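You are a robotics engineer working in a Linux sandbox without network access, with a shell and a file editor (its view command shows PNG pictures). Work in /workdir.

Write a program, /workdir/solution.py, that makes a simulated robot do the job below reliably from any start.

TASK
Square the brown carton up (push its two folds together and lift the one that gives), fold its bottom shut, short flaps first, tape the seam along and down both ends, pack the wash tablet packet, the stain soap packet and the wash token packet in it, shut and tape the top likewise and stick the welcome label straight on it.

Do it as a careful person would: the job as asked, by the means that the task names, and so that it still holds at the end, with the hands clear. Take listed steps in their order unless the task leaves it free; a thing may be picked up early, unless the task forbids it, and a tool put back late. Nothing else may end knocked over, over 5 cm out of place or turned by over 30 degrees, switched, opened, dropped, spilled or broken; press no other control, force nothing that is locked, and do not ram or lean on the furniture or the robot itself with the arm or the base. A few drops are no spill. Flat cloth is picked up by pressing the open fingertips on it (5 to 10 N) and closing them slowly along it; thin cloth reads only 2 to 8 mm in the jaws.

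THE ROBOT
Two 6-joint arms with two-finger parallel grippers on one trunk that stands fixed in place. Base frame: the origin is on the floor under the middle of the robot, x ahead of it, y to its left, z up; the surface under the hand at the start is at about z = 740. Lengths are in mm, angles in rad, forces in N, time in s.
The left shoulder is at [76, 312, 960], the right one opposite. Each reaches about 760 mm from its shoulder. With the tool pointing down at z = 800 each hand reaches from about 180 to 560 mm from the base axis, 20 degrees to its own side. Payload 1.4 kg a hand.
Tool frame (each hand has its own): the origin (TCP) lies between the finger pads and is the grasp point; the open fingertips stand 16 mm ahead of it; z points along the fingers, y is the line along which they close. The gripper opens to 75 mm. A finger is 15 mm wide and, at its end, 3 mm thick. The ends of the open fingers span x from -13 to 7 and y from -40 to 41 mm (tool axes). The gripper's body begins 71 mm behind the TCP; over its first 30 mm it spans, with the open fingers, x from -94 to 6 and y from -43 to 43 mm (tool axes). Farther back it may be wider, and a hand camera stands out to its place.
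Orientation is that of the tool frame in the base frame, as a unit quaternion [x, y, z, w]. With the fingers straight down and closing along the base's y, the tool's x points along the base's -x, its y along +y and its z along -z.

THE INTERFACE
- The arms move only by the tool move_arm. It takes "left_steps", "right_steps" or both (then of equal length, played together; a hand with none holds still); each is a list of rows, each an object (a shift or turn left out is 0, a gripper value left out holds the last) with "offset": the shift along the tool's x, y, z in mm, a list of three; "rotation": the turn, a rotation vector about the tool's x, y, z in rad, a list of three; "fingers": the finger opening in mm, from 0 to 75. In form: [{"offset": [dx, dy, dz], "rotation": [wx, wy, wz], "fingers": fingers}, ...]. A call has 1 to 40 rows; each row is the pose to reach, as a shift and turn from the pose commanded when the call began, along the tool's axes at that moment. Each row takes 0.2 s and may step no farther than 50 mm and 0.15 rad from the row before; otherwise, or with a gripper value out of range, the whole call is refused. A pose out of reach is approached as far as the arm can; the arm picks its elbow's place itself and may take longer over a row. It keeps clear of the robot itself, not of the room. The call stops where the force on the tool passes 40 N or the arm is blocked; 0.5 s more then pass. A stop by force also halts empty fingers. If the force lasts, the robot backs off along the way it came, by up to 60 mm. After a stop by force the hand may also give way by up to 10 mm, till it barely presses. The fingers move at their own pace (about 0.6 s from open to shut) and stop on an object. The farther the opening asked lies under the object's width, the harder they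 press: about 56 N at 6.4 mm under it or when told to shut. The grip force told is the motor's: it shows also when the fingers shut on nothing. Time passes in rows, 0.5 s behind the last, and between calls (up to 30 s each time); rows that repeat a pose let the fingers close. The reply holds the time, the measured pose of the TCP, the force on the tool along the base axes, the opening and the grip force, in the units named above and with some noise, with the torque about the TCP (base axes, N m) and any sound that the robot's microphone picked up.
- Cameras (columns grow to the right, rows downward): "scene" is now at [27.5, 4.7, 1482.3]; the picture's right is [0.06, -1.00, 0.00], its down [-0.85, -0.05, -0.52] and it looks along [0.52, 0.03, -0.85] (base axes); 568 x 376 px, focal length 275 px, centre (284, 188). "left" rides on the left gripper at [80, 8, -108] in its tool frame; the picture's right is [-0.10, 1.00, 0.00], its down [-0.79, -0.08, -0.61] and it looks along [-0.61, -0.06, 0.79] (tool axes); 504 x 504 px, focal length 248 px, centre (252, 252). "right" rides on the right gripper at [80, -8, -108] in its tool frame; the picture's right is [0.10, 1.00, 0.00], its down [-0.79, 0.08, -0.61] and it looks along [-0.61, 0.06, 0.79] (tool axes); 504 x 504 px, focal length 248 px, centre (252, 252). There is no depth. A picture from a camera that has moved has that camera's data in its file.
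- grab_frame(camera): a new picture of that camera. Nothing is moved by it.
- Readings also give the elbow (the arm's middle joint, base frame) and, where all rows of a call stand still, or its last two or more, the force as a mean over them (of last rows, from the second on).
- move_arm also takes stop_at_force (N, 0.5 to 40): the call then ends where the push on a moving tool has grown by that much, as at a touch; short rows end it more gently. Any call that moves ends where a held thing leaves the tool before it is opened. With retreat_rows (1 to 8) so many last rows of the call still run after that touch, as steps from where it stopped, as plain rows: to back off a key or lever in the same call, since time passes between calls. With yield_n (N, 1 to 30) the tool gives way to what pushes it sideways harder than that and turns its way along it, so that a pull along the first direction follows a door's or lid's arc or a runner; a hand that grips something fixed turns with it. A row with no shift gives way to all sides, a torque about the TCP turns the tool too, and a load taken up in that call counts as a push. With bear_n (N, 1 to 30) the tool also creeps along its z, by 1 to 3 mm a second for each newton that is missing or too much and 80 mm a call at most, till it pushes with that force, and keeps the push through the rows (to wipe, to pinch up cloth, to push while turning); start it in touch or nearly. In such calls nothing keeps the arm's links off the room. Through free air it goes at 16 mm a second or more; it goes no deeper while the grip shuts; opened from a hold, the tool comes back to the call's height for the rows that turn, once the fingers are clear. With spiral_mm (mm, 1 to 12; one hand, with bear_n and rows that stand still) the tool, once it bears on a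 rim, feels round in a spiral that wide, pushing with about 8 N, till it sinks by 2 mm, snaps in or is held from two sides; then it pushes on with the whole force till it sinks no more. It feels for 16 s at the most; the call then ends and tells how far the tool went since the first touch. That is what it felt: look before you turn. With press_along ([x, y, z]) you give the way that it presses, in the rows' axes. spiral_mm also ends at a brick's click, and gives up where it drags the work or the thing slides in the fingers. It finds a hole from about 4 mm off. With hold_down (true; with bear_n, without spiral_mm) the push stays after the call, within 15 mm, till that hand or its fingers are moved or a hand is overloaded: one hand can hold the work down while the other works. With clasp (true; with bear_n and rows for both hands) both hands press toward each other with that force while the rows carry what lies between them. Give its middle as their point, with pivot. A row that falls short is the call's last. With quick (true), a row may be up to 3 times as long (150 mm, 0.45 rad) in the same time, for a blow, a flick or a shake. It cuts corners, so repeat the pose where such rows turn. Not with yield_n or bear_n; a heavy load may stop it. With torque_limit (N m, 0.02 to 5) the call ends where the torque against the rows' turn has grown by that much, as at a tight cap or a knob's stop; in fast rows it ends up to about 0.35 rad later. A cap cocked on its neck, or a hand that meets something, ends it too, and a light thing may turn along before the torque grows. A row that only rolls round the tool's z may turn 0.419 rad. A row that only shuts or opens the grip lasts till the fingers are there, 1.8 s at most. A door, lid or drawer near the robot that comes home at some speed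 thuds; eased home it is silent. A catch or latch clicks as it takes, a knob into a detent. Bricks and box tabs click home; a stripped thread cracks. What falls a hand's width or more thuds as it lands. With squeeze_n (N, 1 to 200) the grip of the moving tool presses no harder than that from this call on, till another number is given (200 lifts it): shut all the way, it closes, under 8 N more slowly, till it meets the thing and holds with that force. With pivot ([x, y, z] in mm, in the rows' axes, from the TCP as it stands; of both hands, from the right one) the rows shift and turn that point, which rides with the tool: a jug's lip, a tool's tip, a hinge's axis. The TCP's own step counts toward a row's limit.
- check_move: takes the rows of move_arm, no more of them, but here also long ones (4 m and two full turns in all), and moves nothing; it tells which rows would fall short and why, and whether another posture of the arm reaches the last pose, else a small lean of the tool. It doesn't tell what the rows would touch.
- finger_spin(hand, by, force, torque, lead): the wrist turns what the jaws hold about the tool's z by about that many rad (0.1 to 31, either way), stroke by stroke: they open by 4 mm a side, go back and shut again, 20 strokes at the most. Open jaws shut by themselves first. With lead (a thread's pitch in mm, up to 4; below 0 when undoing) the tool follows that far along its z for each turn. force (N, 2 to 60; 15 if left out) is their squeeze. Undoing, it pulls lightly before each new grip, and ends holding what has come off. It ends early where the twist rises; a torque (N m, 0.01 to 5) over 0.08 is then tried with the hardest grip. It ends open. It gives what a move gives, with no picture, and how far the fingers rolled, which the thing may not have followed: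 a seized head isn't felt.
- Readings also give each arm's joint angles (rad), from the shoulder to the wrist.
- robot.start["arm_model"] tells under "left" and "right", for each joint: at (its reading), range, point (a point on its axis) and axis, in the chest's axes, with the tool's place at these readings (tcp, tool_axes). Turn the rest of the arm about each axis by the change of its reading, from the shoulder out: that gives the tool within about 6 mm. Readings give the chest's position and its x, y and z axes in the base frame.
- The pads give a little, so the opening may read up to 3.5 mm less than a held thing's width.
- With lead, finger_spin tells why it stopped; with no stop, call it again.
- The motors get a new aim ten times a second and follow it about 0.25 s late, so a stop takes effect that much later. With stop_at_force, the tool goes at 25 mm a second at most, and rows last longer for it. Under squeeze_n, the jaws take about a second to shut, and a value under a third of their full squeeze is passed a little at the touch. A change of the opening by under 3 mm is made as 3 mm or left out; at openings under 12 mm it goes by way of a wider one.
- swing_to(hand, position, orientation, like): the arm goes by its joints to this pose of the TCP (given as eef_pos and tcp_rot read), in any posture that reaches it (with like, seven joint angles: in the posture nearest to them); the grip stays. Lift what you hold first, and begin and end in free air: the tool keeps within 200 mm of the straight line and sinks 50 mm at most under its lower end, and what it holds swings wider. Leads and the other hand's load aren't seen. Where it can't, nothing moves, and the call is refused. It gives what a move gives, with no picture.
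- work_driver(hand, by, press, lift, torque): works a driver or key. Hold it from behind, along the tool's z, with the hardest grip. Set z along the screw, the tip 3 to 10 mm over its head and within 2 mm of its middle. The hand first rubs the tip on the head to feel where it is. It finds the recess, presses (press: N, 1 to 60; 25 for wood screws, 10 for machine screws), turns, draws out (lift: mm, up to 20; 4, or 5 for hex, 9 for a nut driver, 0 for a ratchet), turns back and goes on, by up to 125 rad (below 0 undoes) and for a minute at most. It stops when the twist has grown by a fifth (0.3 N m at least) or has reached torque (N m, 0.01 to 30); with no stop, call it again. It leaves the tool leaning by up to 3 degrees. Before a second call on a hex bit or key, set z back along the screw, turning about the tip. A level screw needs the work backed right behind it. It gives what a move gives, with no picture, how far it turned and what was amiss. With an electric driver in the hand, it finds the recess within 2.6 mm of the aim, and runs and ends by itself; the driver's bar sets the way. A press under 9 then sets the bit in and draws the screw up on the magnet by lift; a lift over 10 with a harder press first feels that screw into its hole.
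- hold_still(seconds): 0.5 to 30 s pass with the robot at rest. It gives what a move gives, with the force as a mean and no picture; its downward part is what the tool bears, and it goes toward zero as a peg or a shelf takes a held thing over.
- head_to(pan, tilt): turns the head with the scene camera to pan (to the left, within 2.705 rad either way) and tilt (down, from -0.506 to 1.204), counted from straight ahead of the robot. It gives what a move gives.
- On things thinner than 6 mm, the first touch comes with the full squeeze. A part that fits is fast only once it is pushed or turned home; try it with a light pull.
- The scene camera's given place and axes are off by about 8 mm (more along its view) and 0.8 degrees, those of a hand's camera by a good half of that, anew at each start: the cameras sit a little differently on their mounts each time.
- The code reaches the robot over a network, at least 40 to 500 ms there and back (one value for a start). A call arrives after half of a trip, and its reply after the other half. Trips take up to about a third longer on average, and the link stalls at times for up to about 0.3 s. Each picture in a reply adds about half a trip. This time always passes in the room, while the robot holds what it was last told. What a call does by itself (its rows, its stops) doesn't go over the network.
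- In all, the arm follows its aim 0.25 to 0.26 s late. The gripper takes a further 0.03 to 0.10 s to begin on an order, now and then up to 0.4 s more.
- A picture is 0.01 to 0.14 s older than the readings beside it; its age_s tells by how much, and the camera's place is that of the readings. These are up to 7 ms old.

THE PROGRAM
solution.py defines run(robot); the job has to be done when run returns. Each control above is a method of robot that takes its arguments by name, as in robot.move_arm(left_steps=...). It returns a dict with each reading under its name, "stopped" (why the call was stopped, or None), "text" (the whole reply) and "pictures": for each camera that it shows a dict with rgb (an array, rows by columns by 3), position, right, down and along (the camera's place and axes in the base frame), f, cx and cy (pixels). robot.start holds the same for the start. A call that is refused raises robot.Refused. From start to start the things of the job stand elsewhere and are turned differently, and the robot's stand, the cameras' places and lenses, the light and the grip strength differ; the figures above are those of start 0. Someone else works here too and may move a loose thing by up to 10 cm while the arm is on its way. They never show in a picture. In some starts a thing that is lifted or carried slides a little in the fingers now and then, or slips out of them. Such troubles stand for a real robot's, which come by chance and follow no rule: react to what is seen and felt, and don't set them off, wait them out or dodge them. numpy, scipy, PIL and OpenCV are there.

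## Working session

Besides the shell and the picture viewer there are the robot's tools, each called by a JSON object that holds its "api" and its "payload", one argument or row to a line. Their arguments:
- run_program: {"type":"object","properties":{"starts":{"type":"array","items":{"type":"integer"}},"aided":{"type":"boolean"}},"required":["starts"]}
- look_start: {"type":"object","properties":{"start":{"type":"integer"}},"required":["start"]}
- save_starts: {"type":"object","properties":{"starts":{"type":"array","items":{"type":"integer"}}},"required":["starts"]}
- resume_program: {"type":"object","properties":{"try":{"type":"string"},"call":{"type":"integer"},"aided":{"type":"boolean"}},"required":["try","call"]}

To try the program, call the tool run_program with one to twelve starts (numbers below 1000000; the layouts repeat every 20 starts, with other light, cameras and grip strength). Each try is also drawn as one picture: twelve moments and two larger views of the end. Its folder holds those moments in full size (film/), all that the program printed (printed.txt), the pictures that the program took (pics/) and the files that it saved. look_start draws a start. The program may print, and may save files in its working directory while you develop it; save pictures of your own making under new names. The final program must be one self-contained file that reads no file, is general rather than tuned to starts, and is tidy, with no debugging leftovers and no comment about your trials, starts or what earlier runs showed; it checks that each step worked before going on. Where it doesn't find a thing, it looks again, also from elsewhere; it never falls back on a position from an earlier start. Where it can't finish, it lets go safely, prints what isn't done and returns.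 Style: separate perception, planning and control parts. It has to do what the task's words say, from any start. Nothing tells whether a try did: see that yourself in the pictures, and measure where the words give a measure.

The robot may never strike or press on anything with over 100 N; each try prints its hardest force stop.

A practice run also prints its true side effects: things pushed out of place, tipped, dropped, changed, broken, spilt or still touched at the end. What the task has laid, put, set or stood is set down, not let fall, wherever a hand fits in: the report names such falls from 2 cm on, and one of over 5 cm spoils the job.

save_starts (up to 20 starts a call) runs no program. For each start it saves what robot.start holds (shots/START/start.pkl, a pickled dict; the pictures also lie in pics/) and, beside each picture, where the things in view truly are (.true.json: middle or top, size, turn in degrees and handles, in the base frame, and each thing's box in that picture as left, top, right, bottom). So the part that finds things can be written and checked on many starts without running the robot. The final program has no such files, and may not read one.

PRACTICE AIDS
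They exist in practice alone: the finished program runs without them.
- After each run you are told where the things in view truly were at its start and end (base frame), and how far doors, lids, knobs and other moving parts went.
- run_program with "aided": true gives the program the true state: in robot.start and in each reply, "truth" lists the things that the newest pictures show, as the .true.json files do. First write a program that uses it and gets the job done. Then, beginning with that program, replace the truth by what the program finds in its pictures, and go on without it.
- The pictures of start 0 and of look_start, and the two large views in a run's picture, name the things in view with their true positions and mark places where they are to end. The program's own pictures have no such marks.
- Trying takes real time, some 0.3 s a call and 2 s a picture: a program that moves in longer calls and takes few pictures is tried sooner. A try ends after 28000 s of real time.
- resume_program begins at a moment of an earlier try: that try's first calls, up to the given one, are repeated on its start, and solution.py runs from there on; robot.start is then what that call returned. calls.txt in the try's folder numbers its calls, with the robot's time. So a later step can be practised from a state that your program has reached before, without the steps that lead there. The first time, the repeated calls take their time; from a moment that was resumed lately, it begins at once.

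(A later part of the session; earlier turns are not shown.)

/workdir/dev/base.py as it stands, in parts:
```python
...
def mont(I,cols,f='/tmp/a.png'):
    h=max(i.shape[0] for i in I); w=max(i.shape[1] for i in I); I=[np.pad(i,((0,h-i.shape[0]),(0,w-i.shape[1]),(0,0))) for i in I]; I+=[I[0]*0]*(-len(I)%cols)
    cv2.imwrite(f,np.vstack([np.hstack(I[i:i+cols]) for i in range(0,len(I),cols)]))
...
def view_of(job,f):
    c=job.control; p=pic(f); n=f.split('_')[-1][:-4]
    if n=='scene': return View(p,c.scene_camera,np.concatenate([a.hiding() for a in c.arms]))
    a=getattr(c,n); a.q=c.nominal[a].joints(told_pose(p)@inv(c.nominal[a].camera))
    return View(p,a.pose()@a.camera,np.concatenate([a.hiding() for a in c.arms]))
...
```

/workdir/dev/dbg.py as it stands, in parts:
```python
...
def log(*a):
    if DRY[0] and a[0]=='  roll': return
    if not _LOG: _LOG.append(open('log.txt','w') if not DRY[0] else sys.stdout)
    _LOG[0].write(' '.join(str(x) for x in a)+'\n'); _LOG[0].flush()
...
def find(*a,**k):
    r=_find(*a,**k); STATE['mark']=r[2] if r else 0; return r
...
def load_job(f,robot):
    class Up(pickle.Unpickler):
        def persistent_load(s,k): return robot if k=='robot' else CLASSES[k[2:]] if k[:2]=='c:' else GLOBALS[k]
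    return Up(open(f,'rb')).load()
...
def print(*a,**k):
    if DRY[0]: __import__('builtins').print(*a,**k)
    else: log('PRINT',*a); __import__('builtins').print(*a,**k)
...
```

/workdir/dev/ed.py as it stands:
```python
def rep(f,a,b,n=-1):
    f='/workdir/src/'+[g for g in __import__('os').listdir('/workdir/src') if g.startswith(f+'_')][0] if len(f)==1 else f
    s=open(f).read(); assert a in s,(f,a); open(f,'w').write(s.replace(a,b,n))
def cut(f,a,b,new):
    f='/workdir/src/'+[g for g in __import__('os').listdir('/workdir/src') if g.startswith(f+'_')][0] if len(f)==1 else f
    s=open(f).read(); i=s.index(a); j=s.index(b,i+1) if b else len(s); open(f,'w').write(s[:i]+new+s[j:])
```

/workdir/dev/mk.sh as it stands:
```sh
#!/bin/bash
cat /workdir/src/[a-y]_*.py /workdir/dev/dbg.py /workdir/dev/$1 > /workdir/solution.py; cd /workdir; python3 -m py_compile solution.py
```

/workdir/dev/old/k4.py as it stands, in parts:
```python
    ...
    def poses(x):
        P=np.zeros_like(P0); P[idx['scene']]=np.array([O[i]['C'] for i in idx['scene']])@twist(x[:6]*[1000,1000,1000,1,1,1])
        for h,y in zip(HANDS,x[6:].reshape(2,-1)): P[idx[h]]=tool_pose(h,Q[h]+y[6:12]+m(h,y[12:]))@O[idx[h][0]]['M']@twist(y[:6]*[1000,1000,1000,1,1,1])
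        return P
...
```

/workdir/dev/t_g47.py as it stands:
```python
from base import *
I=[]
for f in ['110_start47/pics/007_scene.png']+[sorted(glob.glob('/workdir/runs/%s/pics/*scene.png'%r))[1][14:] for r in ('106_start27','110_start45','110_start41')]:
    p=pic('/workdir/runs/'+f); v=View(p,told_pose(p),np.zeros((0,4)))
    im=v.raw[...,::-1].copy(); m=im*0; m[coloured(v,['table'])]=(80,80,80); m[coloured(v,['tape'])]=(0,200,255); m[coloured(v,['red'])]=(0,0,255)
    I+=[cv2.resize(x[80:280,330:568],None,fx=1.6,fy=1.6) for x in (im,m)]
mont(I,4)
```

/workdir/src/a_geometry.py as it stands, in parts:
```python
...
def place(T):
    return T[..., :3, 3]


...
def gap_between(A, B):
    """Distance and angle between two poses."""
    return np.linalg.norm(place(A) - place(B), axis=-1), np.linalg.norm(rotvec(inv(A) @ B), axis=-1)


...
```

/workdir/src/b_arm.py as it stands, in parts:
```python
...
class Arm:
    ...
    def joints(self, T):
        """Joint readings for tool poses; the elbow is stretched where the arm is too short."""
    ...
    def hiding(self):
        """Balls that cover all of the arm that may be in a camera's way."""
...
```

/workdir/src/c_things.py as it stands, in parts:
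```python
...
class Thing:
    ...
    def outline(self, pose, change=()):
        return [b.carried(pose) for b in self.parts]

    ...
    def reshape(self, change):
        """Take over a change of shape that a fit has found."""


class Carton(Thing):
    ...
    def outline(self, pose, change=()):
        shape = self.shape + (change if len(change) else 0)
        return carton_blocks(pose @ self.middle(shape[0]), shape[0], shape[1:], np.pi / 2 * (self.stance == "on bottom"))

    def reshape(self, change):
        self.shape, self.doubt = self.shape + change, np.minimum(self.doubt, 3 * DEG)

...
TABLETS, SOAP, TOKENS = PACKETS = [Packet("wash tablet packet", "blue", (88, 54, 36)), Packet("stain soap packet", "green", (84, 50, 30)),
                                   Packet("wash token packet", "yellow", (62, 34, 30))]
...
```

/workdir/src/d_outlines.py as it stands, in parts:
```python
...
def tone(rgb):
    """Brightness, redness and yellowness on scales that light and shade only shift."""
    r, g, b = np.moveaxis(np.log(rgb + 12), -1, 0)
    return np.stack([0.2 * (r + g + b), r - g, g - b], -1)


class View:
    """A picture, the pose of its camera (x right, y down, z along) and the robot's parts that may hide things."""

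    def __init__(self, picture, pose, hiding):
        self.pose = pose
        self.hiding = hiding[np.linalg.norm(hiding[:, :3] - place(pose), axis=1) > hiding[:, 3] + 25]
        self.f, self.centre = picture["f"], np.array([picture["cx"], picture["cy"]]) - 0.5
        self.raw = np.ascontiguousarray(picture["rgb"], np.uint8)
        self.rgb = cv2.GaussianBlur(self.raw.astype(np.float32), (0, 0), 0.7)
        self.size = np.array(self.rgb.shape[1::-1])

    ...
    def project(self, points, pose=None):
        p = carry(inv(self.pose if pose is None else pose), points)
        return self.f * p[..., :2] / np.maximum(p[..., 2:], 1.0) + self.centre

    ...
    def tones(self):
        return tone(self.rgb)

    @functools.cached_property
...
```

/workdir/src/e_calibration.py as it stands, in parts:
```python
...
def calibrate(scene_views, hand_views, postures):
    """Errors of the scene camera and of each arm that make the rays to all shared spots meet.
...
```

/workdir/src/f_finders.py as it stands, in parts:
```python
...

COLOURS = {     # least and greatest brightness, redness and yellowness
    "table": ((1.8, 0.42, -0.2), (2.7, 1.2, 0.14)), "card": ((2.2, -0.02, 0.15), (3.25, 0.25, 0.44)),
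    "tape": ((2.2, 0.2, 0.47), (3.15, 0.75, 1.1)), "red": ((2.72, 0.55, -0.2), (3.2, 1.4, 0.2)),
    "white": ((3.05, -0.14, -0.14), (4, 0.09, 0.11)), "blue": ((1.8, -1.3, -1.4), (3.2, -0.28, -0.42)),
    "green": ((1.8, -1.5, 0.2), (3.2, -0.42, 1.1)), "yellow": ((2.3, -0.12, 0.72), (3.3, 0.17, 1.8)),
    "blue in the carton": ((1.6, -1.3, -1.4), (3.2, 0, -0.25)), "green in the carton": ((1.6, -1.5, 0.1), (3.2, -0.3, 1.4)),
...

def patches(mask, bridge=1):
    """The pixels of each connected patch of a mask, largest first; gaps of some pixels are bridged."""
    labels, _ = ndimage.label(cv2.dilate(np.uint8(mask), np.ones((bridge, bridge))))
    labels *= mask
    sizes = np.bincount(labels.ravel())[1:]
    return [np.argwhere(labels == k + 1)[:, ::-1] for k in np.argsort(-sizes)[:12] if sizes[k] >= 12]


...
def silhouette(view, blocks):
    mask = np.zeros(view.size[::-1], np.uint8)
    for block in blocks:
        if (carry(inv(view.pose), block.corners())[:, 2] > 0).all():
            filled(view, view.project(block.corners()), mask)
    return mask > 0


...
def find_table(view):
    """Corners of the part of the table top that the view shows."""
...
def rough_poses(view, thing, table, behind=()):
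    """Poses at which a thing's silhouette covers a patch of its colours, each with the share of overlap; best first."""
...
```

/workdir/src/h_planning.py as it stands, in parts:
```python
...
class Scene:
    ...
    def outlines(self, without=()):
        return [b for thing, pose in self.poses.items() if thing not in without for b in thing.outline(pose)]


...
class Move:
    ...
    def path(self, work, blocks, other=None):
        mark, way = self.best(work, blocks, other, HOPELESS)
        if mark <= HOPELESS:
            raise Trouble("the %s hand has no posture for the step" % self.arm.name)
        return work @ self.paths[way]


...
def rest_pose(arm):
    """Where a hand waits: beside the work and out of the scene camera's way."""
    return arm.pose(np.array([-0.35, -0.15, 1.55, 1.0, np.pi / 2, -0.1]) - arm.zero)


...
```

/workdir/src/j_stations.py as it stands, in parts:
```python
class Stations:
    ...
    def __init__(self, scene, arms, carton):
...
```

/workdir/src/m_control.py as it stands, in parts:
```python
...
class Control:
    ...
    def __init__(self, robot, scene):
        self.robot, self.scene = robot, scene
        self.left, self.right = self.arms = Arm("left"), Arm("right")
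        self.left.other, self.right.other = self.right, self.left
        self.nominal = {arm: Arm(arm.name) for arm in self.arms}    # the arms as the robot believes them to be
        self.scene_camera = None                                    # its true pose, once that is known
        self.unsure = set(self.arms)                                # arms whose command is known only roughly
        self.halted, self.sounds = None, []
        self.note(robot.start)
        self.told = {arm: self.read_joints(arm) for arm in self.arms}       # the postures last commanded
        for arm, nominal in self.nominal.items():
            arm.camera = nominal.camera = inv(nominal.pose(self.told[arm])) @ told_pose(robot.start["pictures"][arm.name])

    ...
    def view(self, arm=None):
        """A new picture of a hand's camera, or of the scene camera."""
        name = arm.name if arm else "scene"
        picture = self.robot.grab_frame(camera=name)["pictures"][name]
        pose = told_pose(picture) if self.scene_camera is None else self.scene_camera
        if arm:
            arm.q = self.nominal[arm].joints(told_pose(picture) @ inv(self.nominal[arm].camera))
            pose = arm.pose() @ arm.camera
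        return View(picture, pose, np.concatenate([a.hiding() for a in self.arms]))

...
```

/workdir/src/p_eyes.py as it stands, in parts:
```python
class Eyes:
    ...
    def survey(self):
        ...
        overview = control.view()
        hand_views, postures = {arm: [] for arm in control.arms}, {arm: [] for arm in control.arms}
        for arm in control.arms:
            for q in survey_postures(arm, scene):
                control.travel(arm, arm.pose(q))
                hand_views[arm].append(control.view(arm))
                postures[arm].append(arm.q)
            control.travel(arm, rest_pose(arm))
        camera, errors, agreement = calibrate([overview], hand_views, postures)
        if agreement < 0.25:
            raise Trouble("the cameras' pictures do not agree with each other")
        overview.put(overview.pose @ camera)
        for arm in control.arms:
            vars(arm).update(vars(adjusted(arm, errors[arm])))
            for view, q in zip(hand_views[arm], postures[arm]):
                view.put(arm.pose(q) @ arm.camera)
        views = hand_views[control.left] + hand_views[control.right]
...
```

```bash
cd /workdir/dev; cat > t_find.py <<'E'
from base import *
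done=set()
for d in sorted(glob.glob('/workdir/runs/*_start*'))[::-1]:
    st=int(d.split('start')[1]); ck=glob.glob(d+'/ck_1-find*')
    if st in done or not ck or st<17 or st%2!=int(sys.argv[1]): continue
    done.add(st); job=load_job(ck[0],None)[0]
    F=sorted(glob.glob(d+'/pics/*.png'),key=lambda s:int(os.path.basename(s).split('_')[0]))
    for a in job.arms: a.q=a.joints(rest_pose(a))
    v=view_of(job,[f for f in F if 'scene' in f][1])
    if 'overexposure' in globals(): v.excess=overexposure([v])
    T=find_table(v); o=['T%d %d %d %d'%(*T.min(0),*T.max(0))]
    for t,P in job.scene.poses.items():
        r=rough_poses(v,t,T,job.scene.outlines([t])); f=find([v],t,T,job.scene.outlines([t]))
        o.append('%s %.2f %s'%(t.name[:3],r[0][0] if r else 0,'%.2f/%d'%(f[2],gap_between(P,f[0])[0]) if f else 'LOST'))
    print(st,' '.join(o),flush=True)
E
(python3 t_find.py 0 > /tmp/f0 & python3 t_find.py 1 > /tmp/f1; wait); sort -n /tmp/f0 /tmp/f1 > /tmp/old
python3 - <<'E'
from ed import *
rep('d','''    def __init__(self, picture, pose, hiding):
        self.pose = pose
''','''    def __init__(self, picture, pose, hiding, excess=0.0):
        self.pose, self.excess = pose, excess       # by so much its camera is brighter than a middling one
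''')
rep('d','''        return tone(self.rgb)
''','''        return tone_and_glow(self.rgb) - np.float32([self.excess, 0, 0, self.excess])
''')
rep('d','''class View:
''','''def tone_and_glow(rgb):
    """The tone and, as a fourth number, how much the red outweighs the green, which sheen does not change."""
    return np.dstack([tone(rgb), 0.6 * np.log(np.maximum(rgb[..., 0] - rgb[..., 1], 0) + 12)])


class View:
''')
cut('f','COLOURS = {','def patches','''COLOURS = {     # least and greatest brightness, redness, yellowness and, where it matters, glow
    "table": ((1.8, 0.42, -0.2, 0), (2.9, 1.2, 0.14, 2.68)), "red": ((2.0, 0.42, -0.25, 2.72), (3.3, 2.5, 0.22, 4)),
    "card": ((2.2, -0.02, 0.15), (3.25, 0.25, 0.44)), "tape": ((2.2, 0.2, 0.47), (3.15, 0.75, 1.1)),
    "white": ((3.05, -0.14, -0.14), (4, 0.09, 0.11)), "blue": ((1.8, -1.3, -1.4), (3.2, -0.28, -0.42)),
    "green": ((1.8, -1.5, 0.2), (3.2, -0.42, 1.1)), "yellow": ((2.3, -0.12, 0.72), (3.3, 0.17, 1.8)),
    "blue in the carton": ((1.6, -1.3, -1.4), (3.2, 0, -0.25)), "green in the carton": ((1.6, -1.5, 0.1), (3.2, -0.3, 1.4)),
    "yellow in the carton": ((1.9, -0.1, 0.85), (3.3, 0.5, 2.2))}


def coloured(view, colours):
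    return np.any([cv2.inRange(view.tones[..., :len(COLOURS[c][0])], *COLOURS[c]) for c in colours], 0) & ~view.hidden


def overexposure(views):
    """By how much a camera is brighter than a middling one, judged by the dark red table in its views."""
    tones = np.concatenate([tone_and_glow(view.rgb).reshape(-1, 4) for view in views])
    table = tones[(tones[:, 0] > 1.7) & (tones[:, 1] > 0.35) & (np.abs(tones[:, 2]) < 0.25)]
    return float(np.median(table[:, [0, 3]].mean(1))) - 2.41 if len(table) > 4000 else 0.0


''')
rep('m',"return View(picture, pose, np.concatenate([a.hiding() for a in self.arms]))","return View(picture, pose, np.concatenate([a.hiding() for a in self.arms]), self.excess.get(arm, 0.0))")
rep('m','''        self.unsure = set''','''        self.excess = {}                                            # of brightness, for each hand's camera and for None
        self.unsure = set''')
rep('p','''        camera, errors, agreement = calibrate(''','''        for arm, views in {None: [overview], **hand_views}.items():
            control.excess[arm] = overexposure(views)
            for view in views:
                view.excess = control.excess[arm]
        camera, errors, agreement = calibrate(''')
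E
(python3 t_find.py 0 > /tmp/f0 & python3 t_find.py 1 > /tmp/f1; wait); sort -n /tmp/f0 /tmp/f1 > /tmp/new; paste -d'\n' /tmp/old /tmp/new; python3 t_g47.py
```

```text
17 T293 -536 993 655 lea 0.93 2.00/1 lab 0.90 2.00/1 tap 0.68 1.66/2 car 0.95 1.97/0 was 0.63 1.91/3 sta 0.81 1.90/0 was 0.57 2.00/2
17 T293 -536 993 655 lea 0.93 2.00/1 lab 0.96 2.00/1 tap 0.68 1.66/2 car 0.95 1.97/0 was 0.63 1.91/3 sta 0.81 1.90/0 was 0.57 2.00/2
18 T248 -649 953 544 lea 0.85 1.98/1 lab 0.96 2.00/1 tap 0.62 1.66/15 car 0.94 1.97/0 was 0.86 2.00/1 sta 0.95 1.93/2 was 0.86 2.00/1
18 T248 -649 953 544 lea 0.85 1.98/1 lab 0.96 2.00/1 tap 0.66 1.70/11 car 0.94 1.97/0 was 0.86 2.00/1 sta 0.95 1.93/2 was 0.86 2.00/1
19 T168 -599 840 598 lea 0.88 1.99/5 lab 0.90 2.00/3 tap 0.61 1.93/4 car 0.96 2.00/0 was 0.87 1.93/5 sta 0.93 1.71/8 was 0.90 2.00/1
19 T168 -599 840 598 lea 0.88 1.99/5 lab 0.93 2.00/3 tap 0.68 1.93/4 car 0.96 2.00/0 was 0.87 1.93/5 sta 0.93 1.71/8 was 0.90 2.00/1
20 T241 -696 952 496 lea 0.90 1.98/2 lab 0.93 2.00/1 tap 0.58 1.99/3 car 0.97 2.00/0 was 0.87 2.00/1 sta 0.94 1.93/1 was 0.48 1.57/10
20 T241 -696 952 495 lea 0.91 1.98/2 lab 0.96 2.00/1 tap 0.61 1.99/3 car 0.97 2.00/0 was 0.87 2.00/1 sta 0.94 1.93/1 was 0.48 1.57/10
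21 T178 -695 863 508 lea 0.95 1.87/7 lab 0.91 2.00/4 tap 0.54 1.86/0 car 0.96 2.00/0 was 0.85 2.00/3 sta 0.94 1.91/2 was 0.45 2.00/3
21 T178 -695 863 508 lea 0.95 1.87/7 lab 0.91 2.00/4 tap 0.59 1.86/0 car 0.96 2.00/0 was 0.85 2.00/3 sta 0.94 1.83/1 was 0.45 2.00/3
22 T163 -593 843 604 lea 0.85 2.00/0 lab 0.95 2.00/0 tap 0.58 1.89/3 car 0.95 1.95/0 was 0.91 2.00/2 sta 0.95 2.00/0 was 0.93 2.00/2
22 T163 -593 843 604 lea 0.85 2.00/0 lab 0.93 2.00/0 tap 0.68 1.89/3 car 0.95 1.95/0 was 0.91 2.00/2 sta 0.95 2.00/0 was 0.93 2.00/2
23 T183 -591 901 613 lea 0.91 1.98/6 lab 0.99 2.00/3 tap 0.45 1.86/3 car 0.96 1.94/0 was 0.86 1.83/0 sta 0.94 1.75/0 was 0.69 2.00/1
23 T183 -591 901 613 lea 0.90 1.98/6 lab 0.98 2.00/3 tap 0.67 1.86/3 car 0.96 1.94/0 was 0.86 1.83/0 sta 0.94 1.75/0 was 0.69 2.00/1
24 T176 -690 832 505 lea 0.93 1.99/5 lab 0.95 2.00/2 tap 0.51 1.88/0 car 0.97 1.96/0 was 0.92 1.86/1 sta 0.94 2.00/1 was 0.91 2.00/2
24 T176 -690 833 505 lea 0.91 1.99/5 lab 0.89 2.00/2 tap 0.59 1.87/2 car 0.97 1.96/0 was 0.92 1.86/1 sta 0.94 2.00/1 was 0.91 2.00/2
25 T152 -637 850 553 lea 0.89 1.98/1 lab 0.96 2.00/1 tap 0.60 1.87/1 car 0.98 1.95/0 was 0.87 1.91/0 sta 0.91 1.57/3 was 0.78 2.00/1
25 T152 -637 850 553 lea 0.88 1.98/1 lab 0.93 2.00/1 tap 0.66 1.87/1 car 0.98 1.94/0 was 0.87 1.91/0 sta 0.91 1.57/3 was 0.78 2.00/1
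26 T162 -637 854 560 lea 0.91 1.98/4 lab 0.90 2.00/1 tap 0.50 1.86/3 car 0.95 2.00/0 was 0.82 1.75/2 sta 0.92 2.00/1 was 0.85 2.00/1
26 T162 -637 854 560 lea 0.91 1.98/4 lab 0.91 2.00/1 tap 0.64 1.86/3 car 0.96 2.00/0 was 0.82 1.75/2 sta 0.92 2.00/1 was 0.85 2.00/1
27 T200 -698 908 498 lea 0.91 1.98/3 lab 0.94 2.00/4 tap 0.59 1.93/3 car 0.97 1.97/0 was 0.87 1.91/0 sta 0.92 1.91/1 was 0.26 LOST
27 T200 -698 908 498 lea 0.90 1.98/3 lab 0.94 2.00/4 tap 0.65 1.93/3 car 0.97 1.97/0 was 0.87 1.91/0 sta 0.92 1.91/1 was 0.26 LOST
28 T298 -586 995 611 lea 0.90 1.98/0 lab 0.94 2.00/0 tap 0.60 1.88/4 car 0.97 1.95/0 was 0.63 2.00/2 sta 0.92 1.75/1 was 0.52 2.00/5
28 T298 -586 995 611 lea 0.90 1.98/0 lab 0.94 2.00/0 tap 0.68 1.88/5 car 0.97 1.95/0 was 0.63 2.00/2 sta 0.92 1.75/1 was 0.52 2.00/5
29 T193 -640 898 555 lea 0.89 1.97/1 lab 0.91 2.00/0 tap 0.64 1.92/2 car 0.96 1.95/0 was 0.88 2.00/0 sta 0.93 1.93/1 was 0.92 2.00/0
29 T193 -640 898 555 lea 0.89 1.97/1 lab 0.89 2.00/0 tap 0.69 1.85/1 car 0.96 1.95/0 was 0.88 2.00/0 sta 0.93 1.93/1 was 0.92 2.00/0
30 T292 -742 997 455 lea 0.92 1.98/3 lab 0.92 2.00/5 tap 0.57 1.86/1 car 0.96 1.98/0 was 0.89 2.00/1 sta 0.93 1.83/2 was 0.56 2.00/1
30 T292 -742 997 455 lea 0.92 1.98/3 lab 0.94 2.00/5 tap 0.62 1.86/1 car 0.96 1.98/0 was 0.89 2.00/1 sta 0.93 1.83/2 was 0.56 2.00/1
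31 T186 -689 892 507 lea 0.89 1.98/2 lab 0.94 2.00/3 tap 0.56 1.93/1 car 0.97 1.98/0 was 0.82 1.91/1 sta 0.92 2.00/3 was 0.42 1.99/4
31 T186 -689 892 507 lea 0.89 1.98/2 lab 0.92 2.00/3 tap 0.64 1.93/1 car 0.97 1.98/0 was 0.82 1.91/1 sta 0.92 2.00/3 was 0.42 1.99/4
32 T156 -595 838 601 lea 0.96 1.98/0 lab 0.96 2.00/1 tap 0.61 1.93/1 car 0.95 1.95/0 was 0.85 1.83/4 sta 0.94 1.70/1 was 0.42 LOST
32 T156 -595 838 601 lea 0.96 1.98/0 lab 0.92 2.00/1 tap 0.72 1.93/1 car 0.95 1.95/0 was 0.85 1.83/4 sta 0.94 1.70/1 was 0.44 LOST
33 T253 -690 954 503 lea 0.90 1.98/3 lab 0.95 2.00/3 tap 0.51 1.90/2 car 0.93 1.96/0 was 0.85 2.00/0 sta 0.89 2.00/1 was 0.52 2.00/3
33 T253 -690 954 503 lea 0.89 1.98/3 lab 0.95 2.00/3 tap 0.54 1.90/2 car 0.93 1.96/0 was 0.85 2.00/0 sta 0.89 2.00/1 was 0.52 2.00/3
34 T197 -741 901 459 lea 0.86 2.00/1 lab 0.91 2.00/4 tap 0.35 LOST car 0.97 1.97/0 was 0.81 1.83/0 sta 0.87 1.80/2 was 0.45 1.75/2
34 T197 -741 901 459 lea 0.86 2.00/1 lab 0.94 2.00/4 tap 0.58 1.93/5 car 0.97 1.97/0 was 0.81 1.83/0 sta 0.90 1.80/1 was 0.44 1.75/2
35 T240 -733 943 457 lea 0.89 1.98/1 lab 0.98 2.00/6 tap 0.55 1.81/1 car 0.97 1.99/0 was 0.93 2.00/1 sta 0.94 1.86/2 was 0.92 2.00/1
35 T240 -733 943 457 lea 0.89 1.98/1 lab 0.97 2.00/6 tap 0.60 1.81/1 car 0.97 1.99/0 was 0.93 2.00/1 sta 0.94 1.86/2 was 0.51 2.00/3
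36 T242 -688 937 504 lea 0.90 1.95/2 lab 0.89 2.00/4 tap 0.54 1.85/2 car 0.97 1.97/0 was 0.88 1.91/2 sta 0.93 1.83/1 was 0.52 2.00/3
36 T242 -689 937 504 lea 0.91 1.95/2 lab 0.92 2.00/4 tap 0.55 1.85/0 car 0.97 1.97/0 was 0.88 1.91/2 sta 0.93 1.83/1 was 0.52 2.00/3
37 T286 -545 997 652 lea 0.95 1.98/2 lab 0.96 2.00/0 tap 0.61 1.84/1 car 0.94 1.99/0 was 0.84 2.00/0 sta 0.94 2.00/0 was 0.75 2.00/0
37 T286 -545 997 652 lea 0.95 1.98/2 lab 0.96 2.00/0 tap 0.66 1.80/1 car 0.94 1.99/0 was 0.84 2.00/0 sta 0.94 2.00/0 was 0.75 2.00/0
38 T248 -638 949 549 lea 0.85 1.98/1 lab 0.94 2.00/2 tap 0.62 1.51/14 car 0.94 1.97/0 was 0.87 2.00/2 sta 0.96 1.75/3 was 0.55 2.00/2
38 T248 -639 949 549 lea 0.85 1.98/1 lab 0.95 2.00/2 tap 0.65 1.54/12 car 0.94 1.97/0 was 0.87 2.00/2 sta 0.96 1.75/3 was 0.84 2.00/1
39 T184 -595 842 602 lea 0.88 1.99/3 lab 0.95 2.00/1 tap 0.60 1.92/5 car 0.94 2.00/0 was 0.91 1.93/2 sta 0.96 1.71/3 was 0.75 2.00/2
39 T184 -595 842 602 lea 0.88 1.99/4 lab 0.95 2.00/1 tap 0.68 1.92/5 car 0.94 2.00/0 was 0.91 1.93/2 sta 0.96 1.71/3 was 0.75 2.00/2
40 T231 -693 939 493 lea 0.91 1.99/1 lab 0.96 2.00/0 tap 0.56 1.82/1 car 0.97 2.00/0 was 0.89 2.00/0 sta 0.95 1.86/1 was 0.87 2.00/1
40 T231 -693 939 493 lea 0.90 1.99/1 lab 0.91 2.00/0 tap 0.63 1.85/0 car 0.97 2.00/0 was 0.89 2.00/0 sta 0.95 1.86/1 was 0.87 2.00/1
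41 T179 -699 864 504 lea 0.95 1.84/6 lab 0.88 2.00/4 tap 0.59 1.88/1 car 0.95 1.98/0 was 0.86 2.00/5 sta 0.94 1.93/1 was 0.89 2.00/1
41 T179 -699 864 504 lea 0.95 1.84/6 lab 0.88 2.00/4 tap 0.63 1.84/2 car 0.95 1.98/0 was 0.86 2.00/5 sta 0.94 1.93/1 was 0.89 2.00/1
42 T171 -582 847 615 lea 0.85 2.00/3 lab 0.92 2.00/2 tap 0.62 1.87/2 car 0.94 1.97/0 was 0.87 2.00/1 sta 0.94 2.00/0 was 0.92 2.00/1
42 T171 -582 853 615 lea 0.84 2.00/3 lab 0.92 2.00/2 tap 0.70 1.91/3 car 0.95 1.97/0 was 0.87 2.00/1 sta 0.94 2.00/0 was 0.93 2.00/1
43 T181 -594 892 607 lea 0.91 1.99/5 lab 0.96 2.00/1 tap 0.64 1.81/4 car 0.97 1.96/0 was 0.87 1.78/3 sta 0.93 1.78/1 was 0.90 2.00/2
43 T181 -594 892 607 lea 0.91 1.99/5 lab 0.92 2.00/1 tap 0.68 1.84/4 car 0.97 1.96/0 was 0.87 1.78/3 sta 0.93 1.78/1 was 0.90 2.00/2
44 T169 -690 842 506 lea 0.91 1.99/3 lab 0.93 2.00/0 tap 0.54 1.99/0 car 0.96 1.96/0 was 0.90 1.86/0 sta 0.94 2.00/0 was 0.79 2.00/0
44 T169 -690 842 506 lea 0.91 1.99/3 lab 0.95 2.00/1 tap 0.59 1.84/4 car 0.96 1.96/0 was 0.90 1.86/0 sta 0.94 2.00/0 was 0.79 2.00/0
45 T156 -637 858 557 lea 0.89 1.98/1 lab 0.88 2.00/3 tap 0.61 1.88/3 car 0.97 1.97/0 was 0.86 1.83/1 sta 0.93 1.58/2 was 0.74 2.00/3
45 T156 -637 858 557 lea 0.88 1.98/1 lab 0.87 2.00/3 tap 0.67 1.88/3 car 0.98 1.97/0 was 0.86 1.83/1 sta 0.93 1.58/2 was 0.74 2.00/3
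46 T177 -651 864 557 lea 0.89 1.87/4 lab 0.91 2.00/3 tap 0.61 1.85/1 car 0.94 1.98/0 was 0.82 1.78/3 sta 0.90 2.00/3 was 0.88 2.00/0
46 T177 -651 864 557 lea 0.89 1.77/3 lab 0.90 2.00/3 tap 0.67 1.85/2 car 0.94 1.98/0 was 0.82 1.78/3 sta 0.90 2.00/3 was 0.88 2.00/0
```

```bash
cd /workdir/dev; cat > t_tok.py <<'E'
from base import *
I=[]
for st in (27,32,20,21,31,34,33,30,28,36,22,29):
    ck=sorted(glob.glob('/workdir/runs/*_start%d/ck_1-find*'%st))[-1]; d=os.path.dirname(ck); job=load_job(ck,None)[0]; job.control.excess={}
    F=sorted(glob.glob(d+'/pics/*scene.png'),key=lambda s:int(os.path.basename(s).split('_')[0]))
    for a in job.arms: a.q=a.joints(rest_pose(a))
    v=view_of(job,F[1]); v.excess=overexposure([v]); P=[p for t,p in job.scene.poses.items() if 'token' in t.name][0]
    x,y=v.project(place(P)).astype(int); im=v.raw[...,::-1].copy(); m=im*0
    for c,k in (('table',(80,80,80)),('card',(0,80,120)),('tape',(0,120,255)),('white',(255,255,255)),('yellow',(0,255,255))): m[coloured(v,[c])]=k
    I+=[cv2.resize(a[y-20:y+20,x-20:x+20],None,fx=4,fy=4,interpolation=0) for a in (im,m)]
    s=silhouette(v,TOKENS.outline(P))&~coloured(v,['white','yellow','table']); print(st,s.sum(),np.percentile(v.tones[s],[20,50,80],axis=0)[:,:3].T.round(2).tolist())
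mont(I,8)
E
python3 t_tok.py | sed 's/0000*[0-9]*//g; s/9999*[0-9]*/9/g'
```

```text
27 135 [[2.91, 3.16, 3.27], [0.0, 0.03, 0.14], [0.24, 0.47, 0.61]]
32 235 [[2.18, 2.91, 3.12], [-0.05, 0.01, 0.08], [0.16, 0.4, 0.58]]
20 128 [[3.01, 3.18, 3.25], [0.0, 0.01, 0.05], [0.2, 0.39, 0.6]]
21 132 [[2.89, 3.2, 3.3], [-0.0, 0.02, 0.08], [0.23, 0.45, 0.65]]
31 109 [[2.79, 3.21, 3.32], [0.0, 0.03, 0.14], [0.2, 0.42, 0.62]]
34 140 [[2.69, 3.07, 3.17], [0.01, 0.03, 0.11], [0.21, 0.47, 0.64]]
33 118 [[2.88, 3.12, 3.23], [-0.0, 0.02, 0.1], [0.24, 0.48, 0.67]]
30 127 [[2.79, 3.12, 3.24], [0.0, 0.02, 0.11], [0.23, 0.44, 0.63]]
28 90 [[2.73, 3.2, 3.27], [-0.01, 0.0, 0.13], [0.21, 0.41, 0.63]]
36 106 [[3.01, 3.19, 3.25], [-0.01, -0.0, 0.01], [0.17, 0.27, 0.5]]
22 230 [[2.29, 3.08, 3.21], [-0.03, 0.01, 0.09], [0.23, 0.55, 0.75]]
29 148 [[3.11, 3.23, 3.3], [0.0, 0.02, 0.05], [0.21, 0.42, 0.62]]
```

View /tmp/a.png

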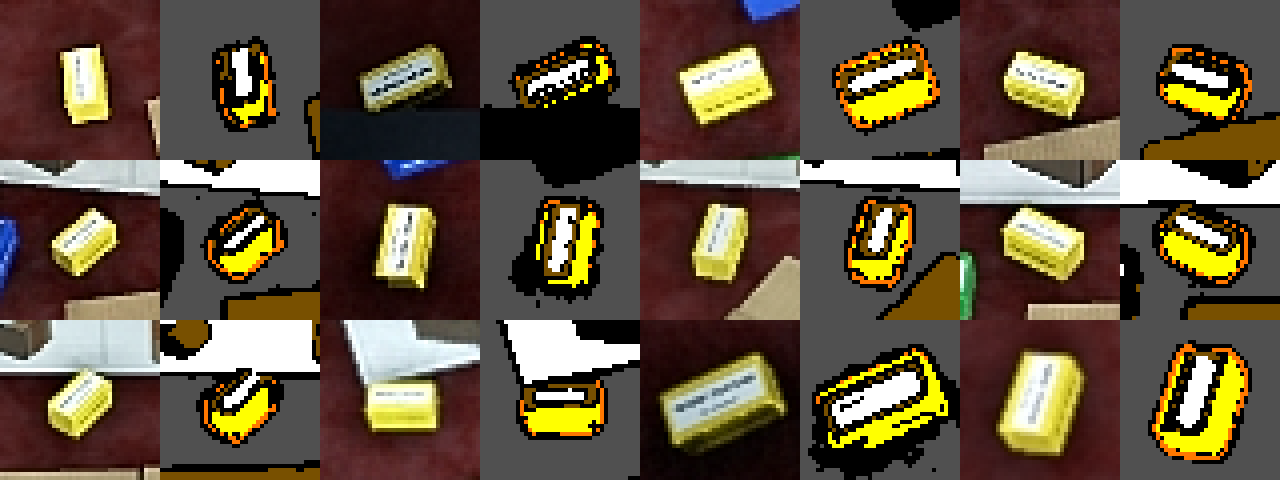

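```bash
cd /workdir; wc -l src/*.py; cat dev/go.sh; ls runs | tail -8; cat dev/t_find.py
```

```text
   147 src/a_geometry.py
   131 src/b_arm.py
   160 src/c_things.py
   186 src/d_outlines.py
    72 src/e_calibration.py
   226 src/f_finders.py
    85 src/g_checks.py
   255 src/h_planning.py
   322 src/i_moves.py
   131 src/j_stations.py
   186 src/m_control.py
    78 src/n_stroke.py
   132 src/p_eyes.py
   124 src/r_job.py
   358 src/s_carton.py
    61 src/t_packets.py
   100 src/u_tape.py
   103 src/v_label.py
    79 src/w_run.py
  2936 total
#!/bin/bash
# go.sh [number of steps] [experiment file]: development build
cd /workdir/dev; (cat extra.py $2; echo "STOP[0]=${1:-None}") > x0.py; ./mk.sh x0.py
109_start43
109_start45
110_start41
110_start42
110_start44
110_start45
110_start46
110_start47
from base import *
done=set()
for d in sorted(glob.glob('/workdir/runs/*_start*'))[::-1]:
    st=int(d.split('start')[1]); ck=glob.glob(d+'/ck_1-find*')
    if st in done or not ck or st<17 or st%2!=int(sys.argv[1]): continue
    done.add(st); job=load_job(ck[0],None)[0]
    F=sorted(glob.glob(d+'/pics/*.png'),key=lambda s:int(os.path.basename(s).split('_')[0]))
    for a in job.arms: a.q=a.joints(rest_pose(a))
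    v=view_of(job,[f for f in F if 'scene' in f][1])
    if 'overexposure' in globals(): v.excess=overexposure([v])
    T=find_table(v); o=['T%d %d %d %d'%(*T.min(0),*T.max(0))]
    for t,P in job.scene.poses.items():
        r=rough_poses(v,t,T,job.scene.outlines([t])); f=find([v],t,T,job.scene.outlines([t]))
        o.append('%s %.2f %s'%(t.name[:3],r[0][0] if r else 0,'%.2f/%d'%(f[2],gap_between(P,f[0])[0]) if f else 'LOST'))
    print(st,' '.join(o),flush=True)
```

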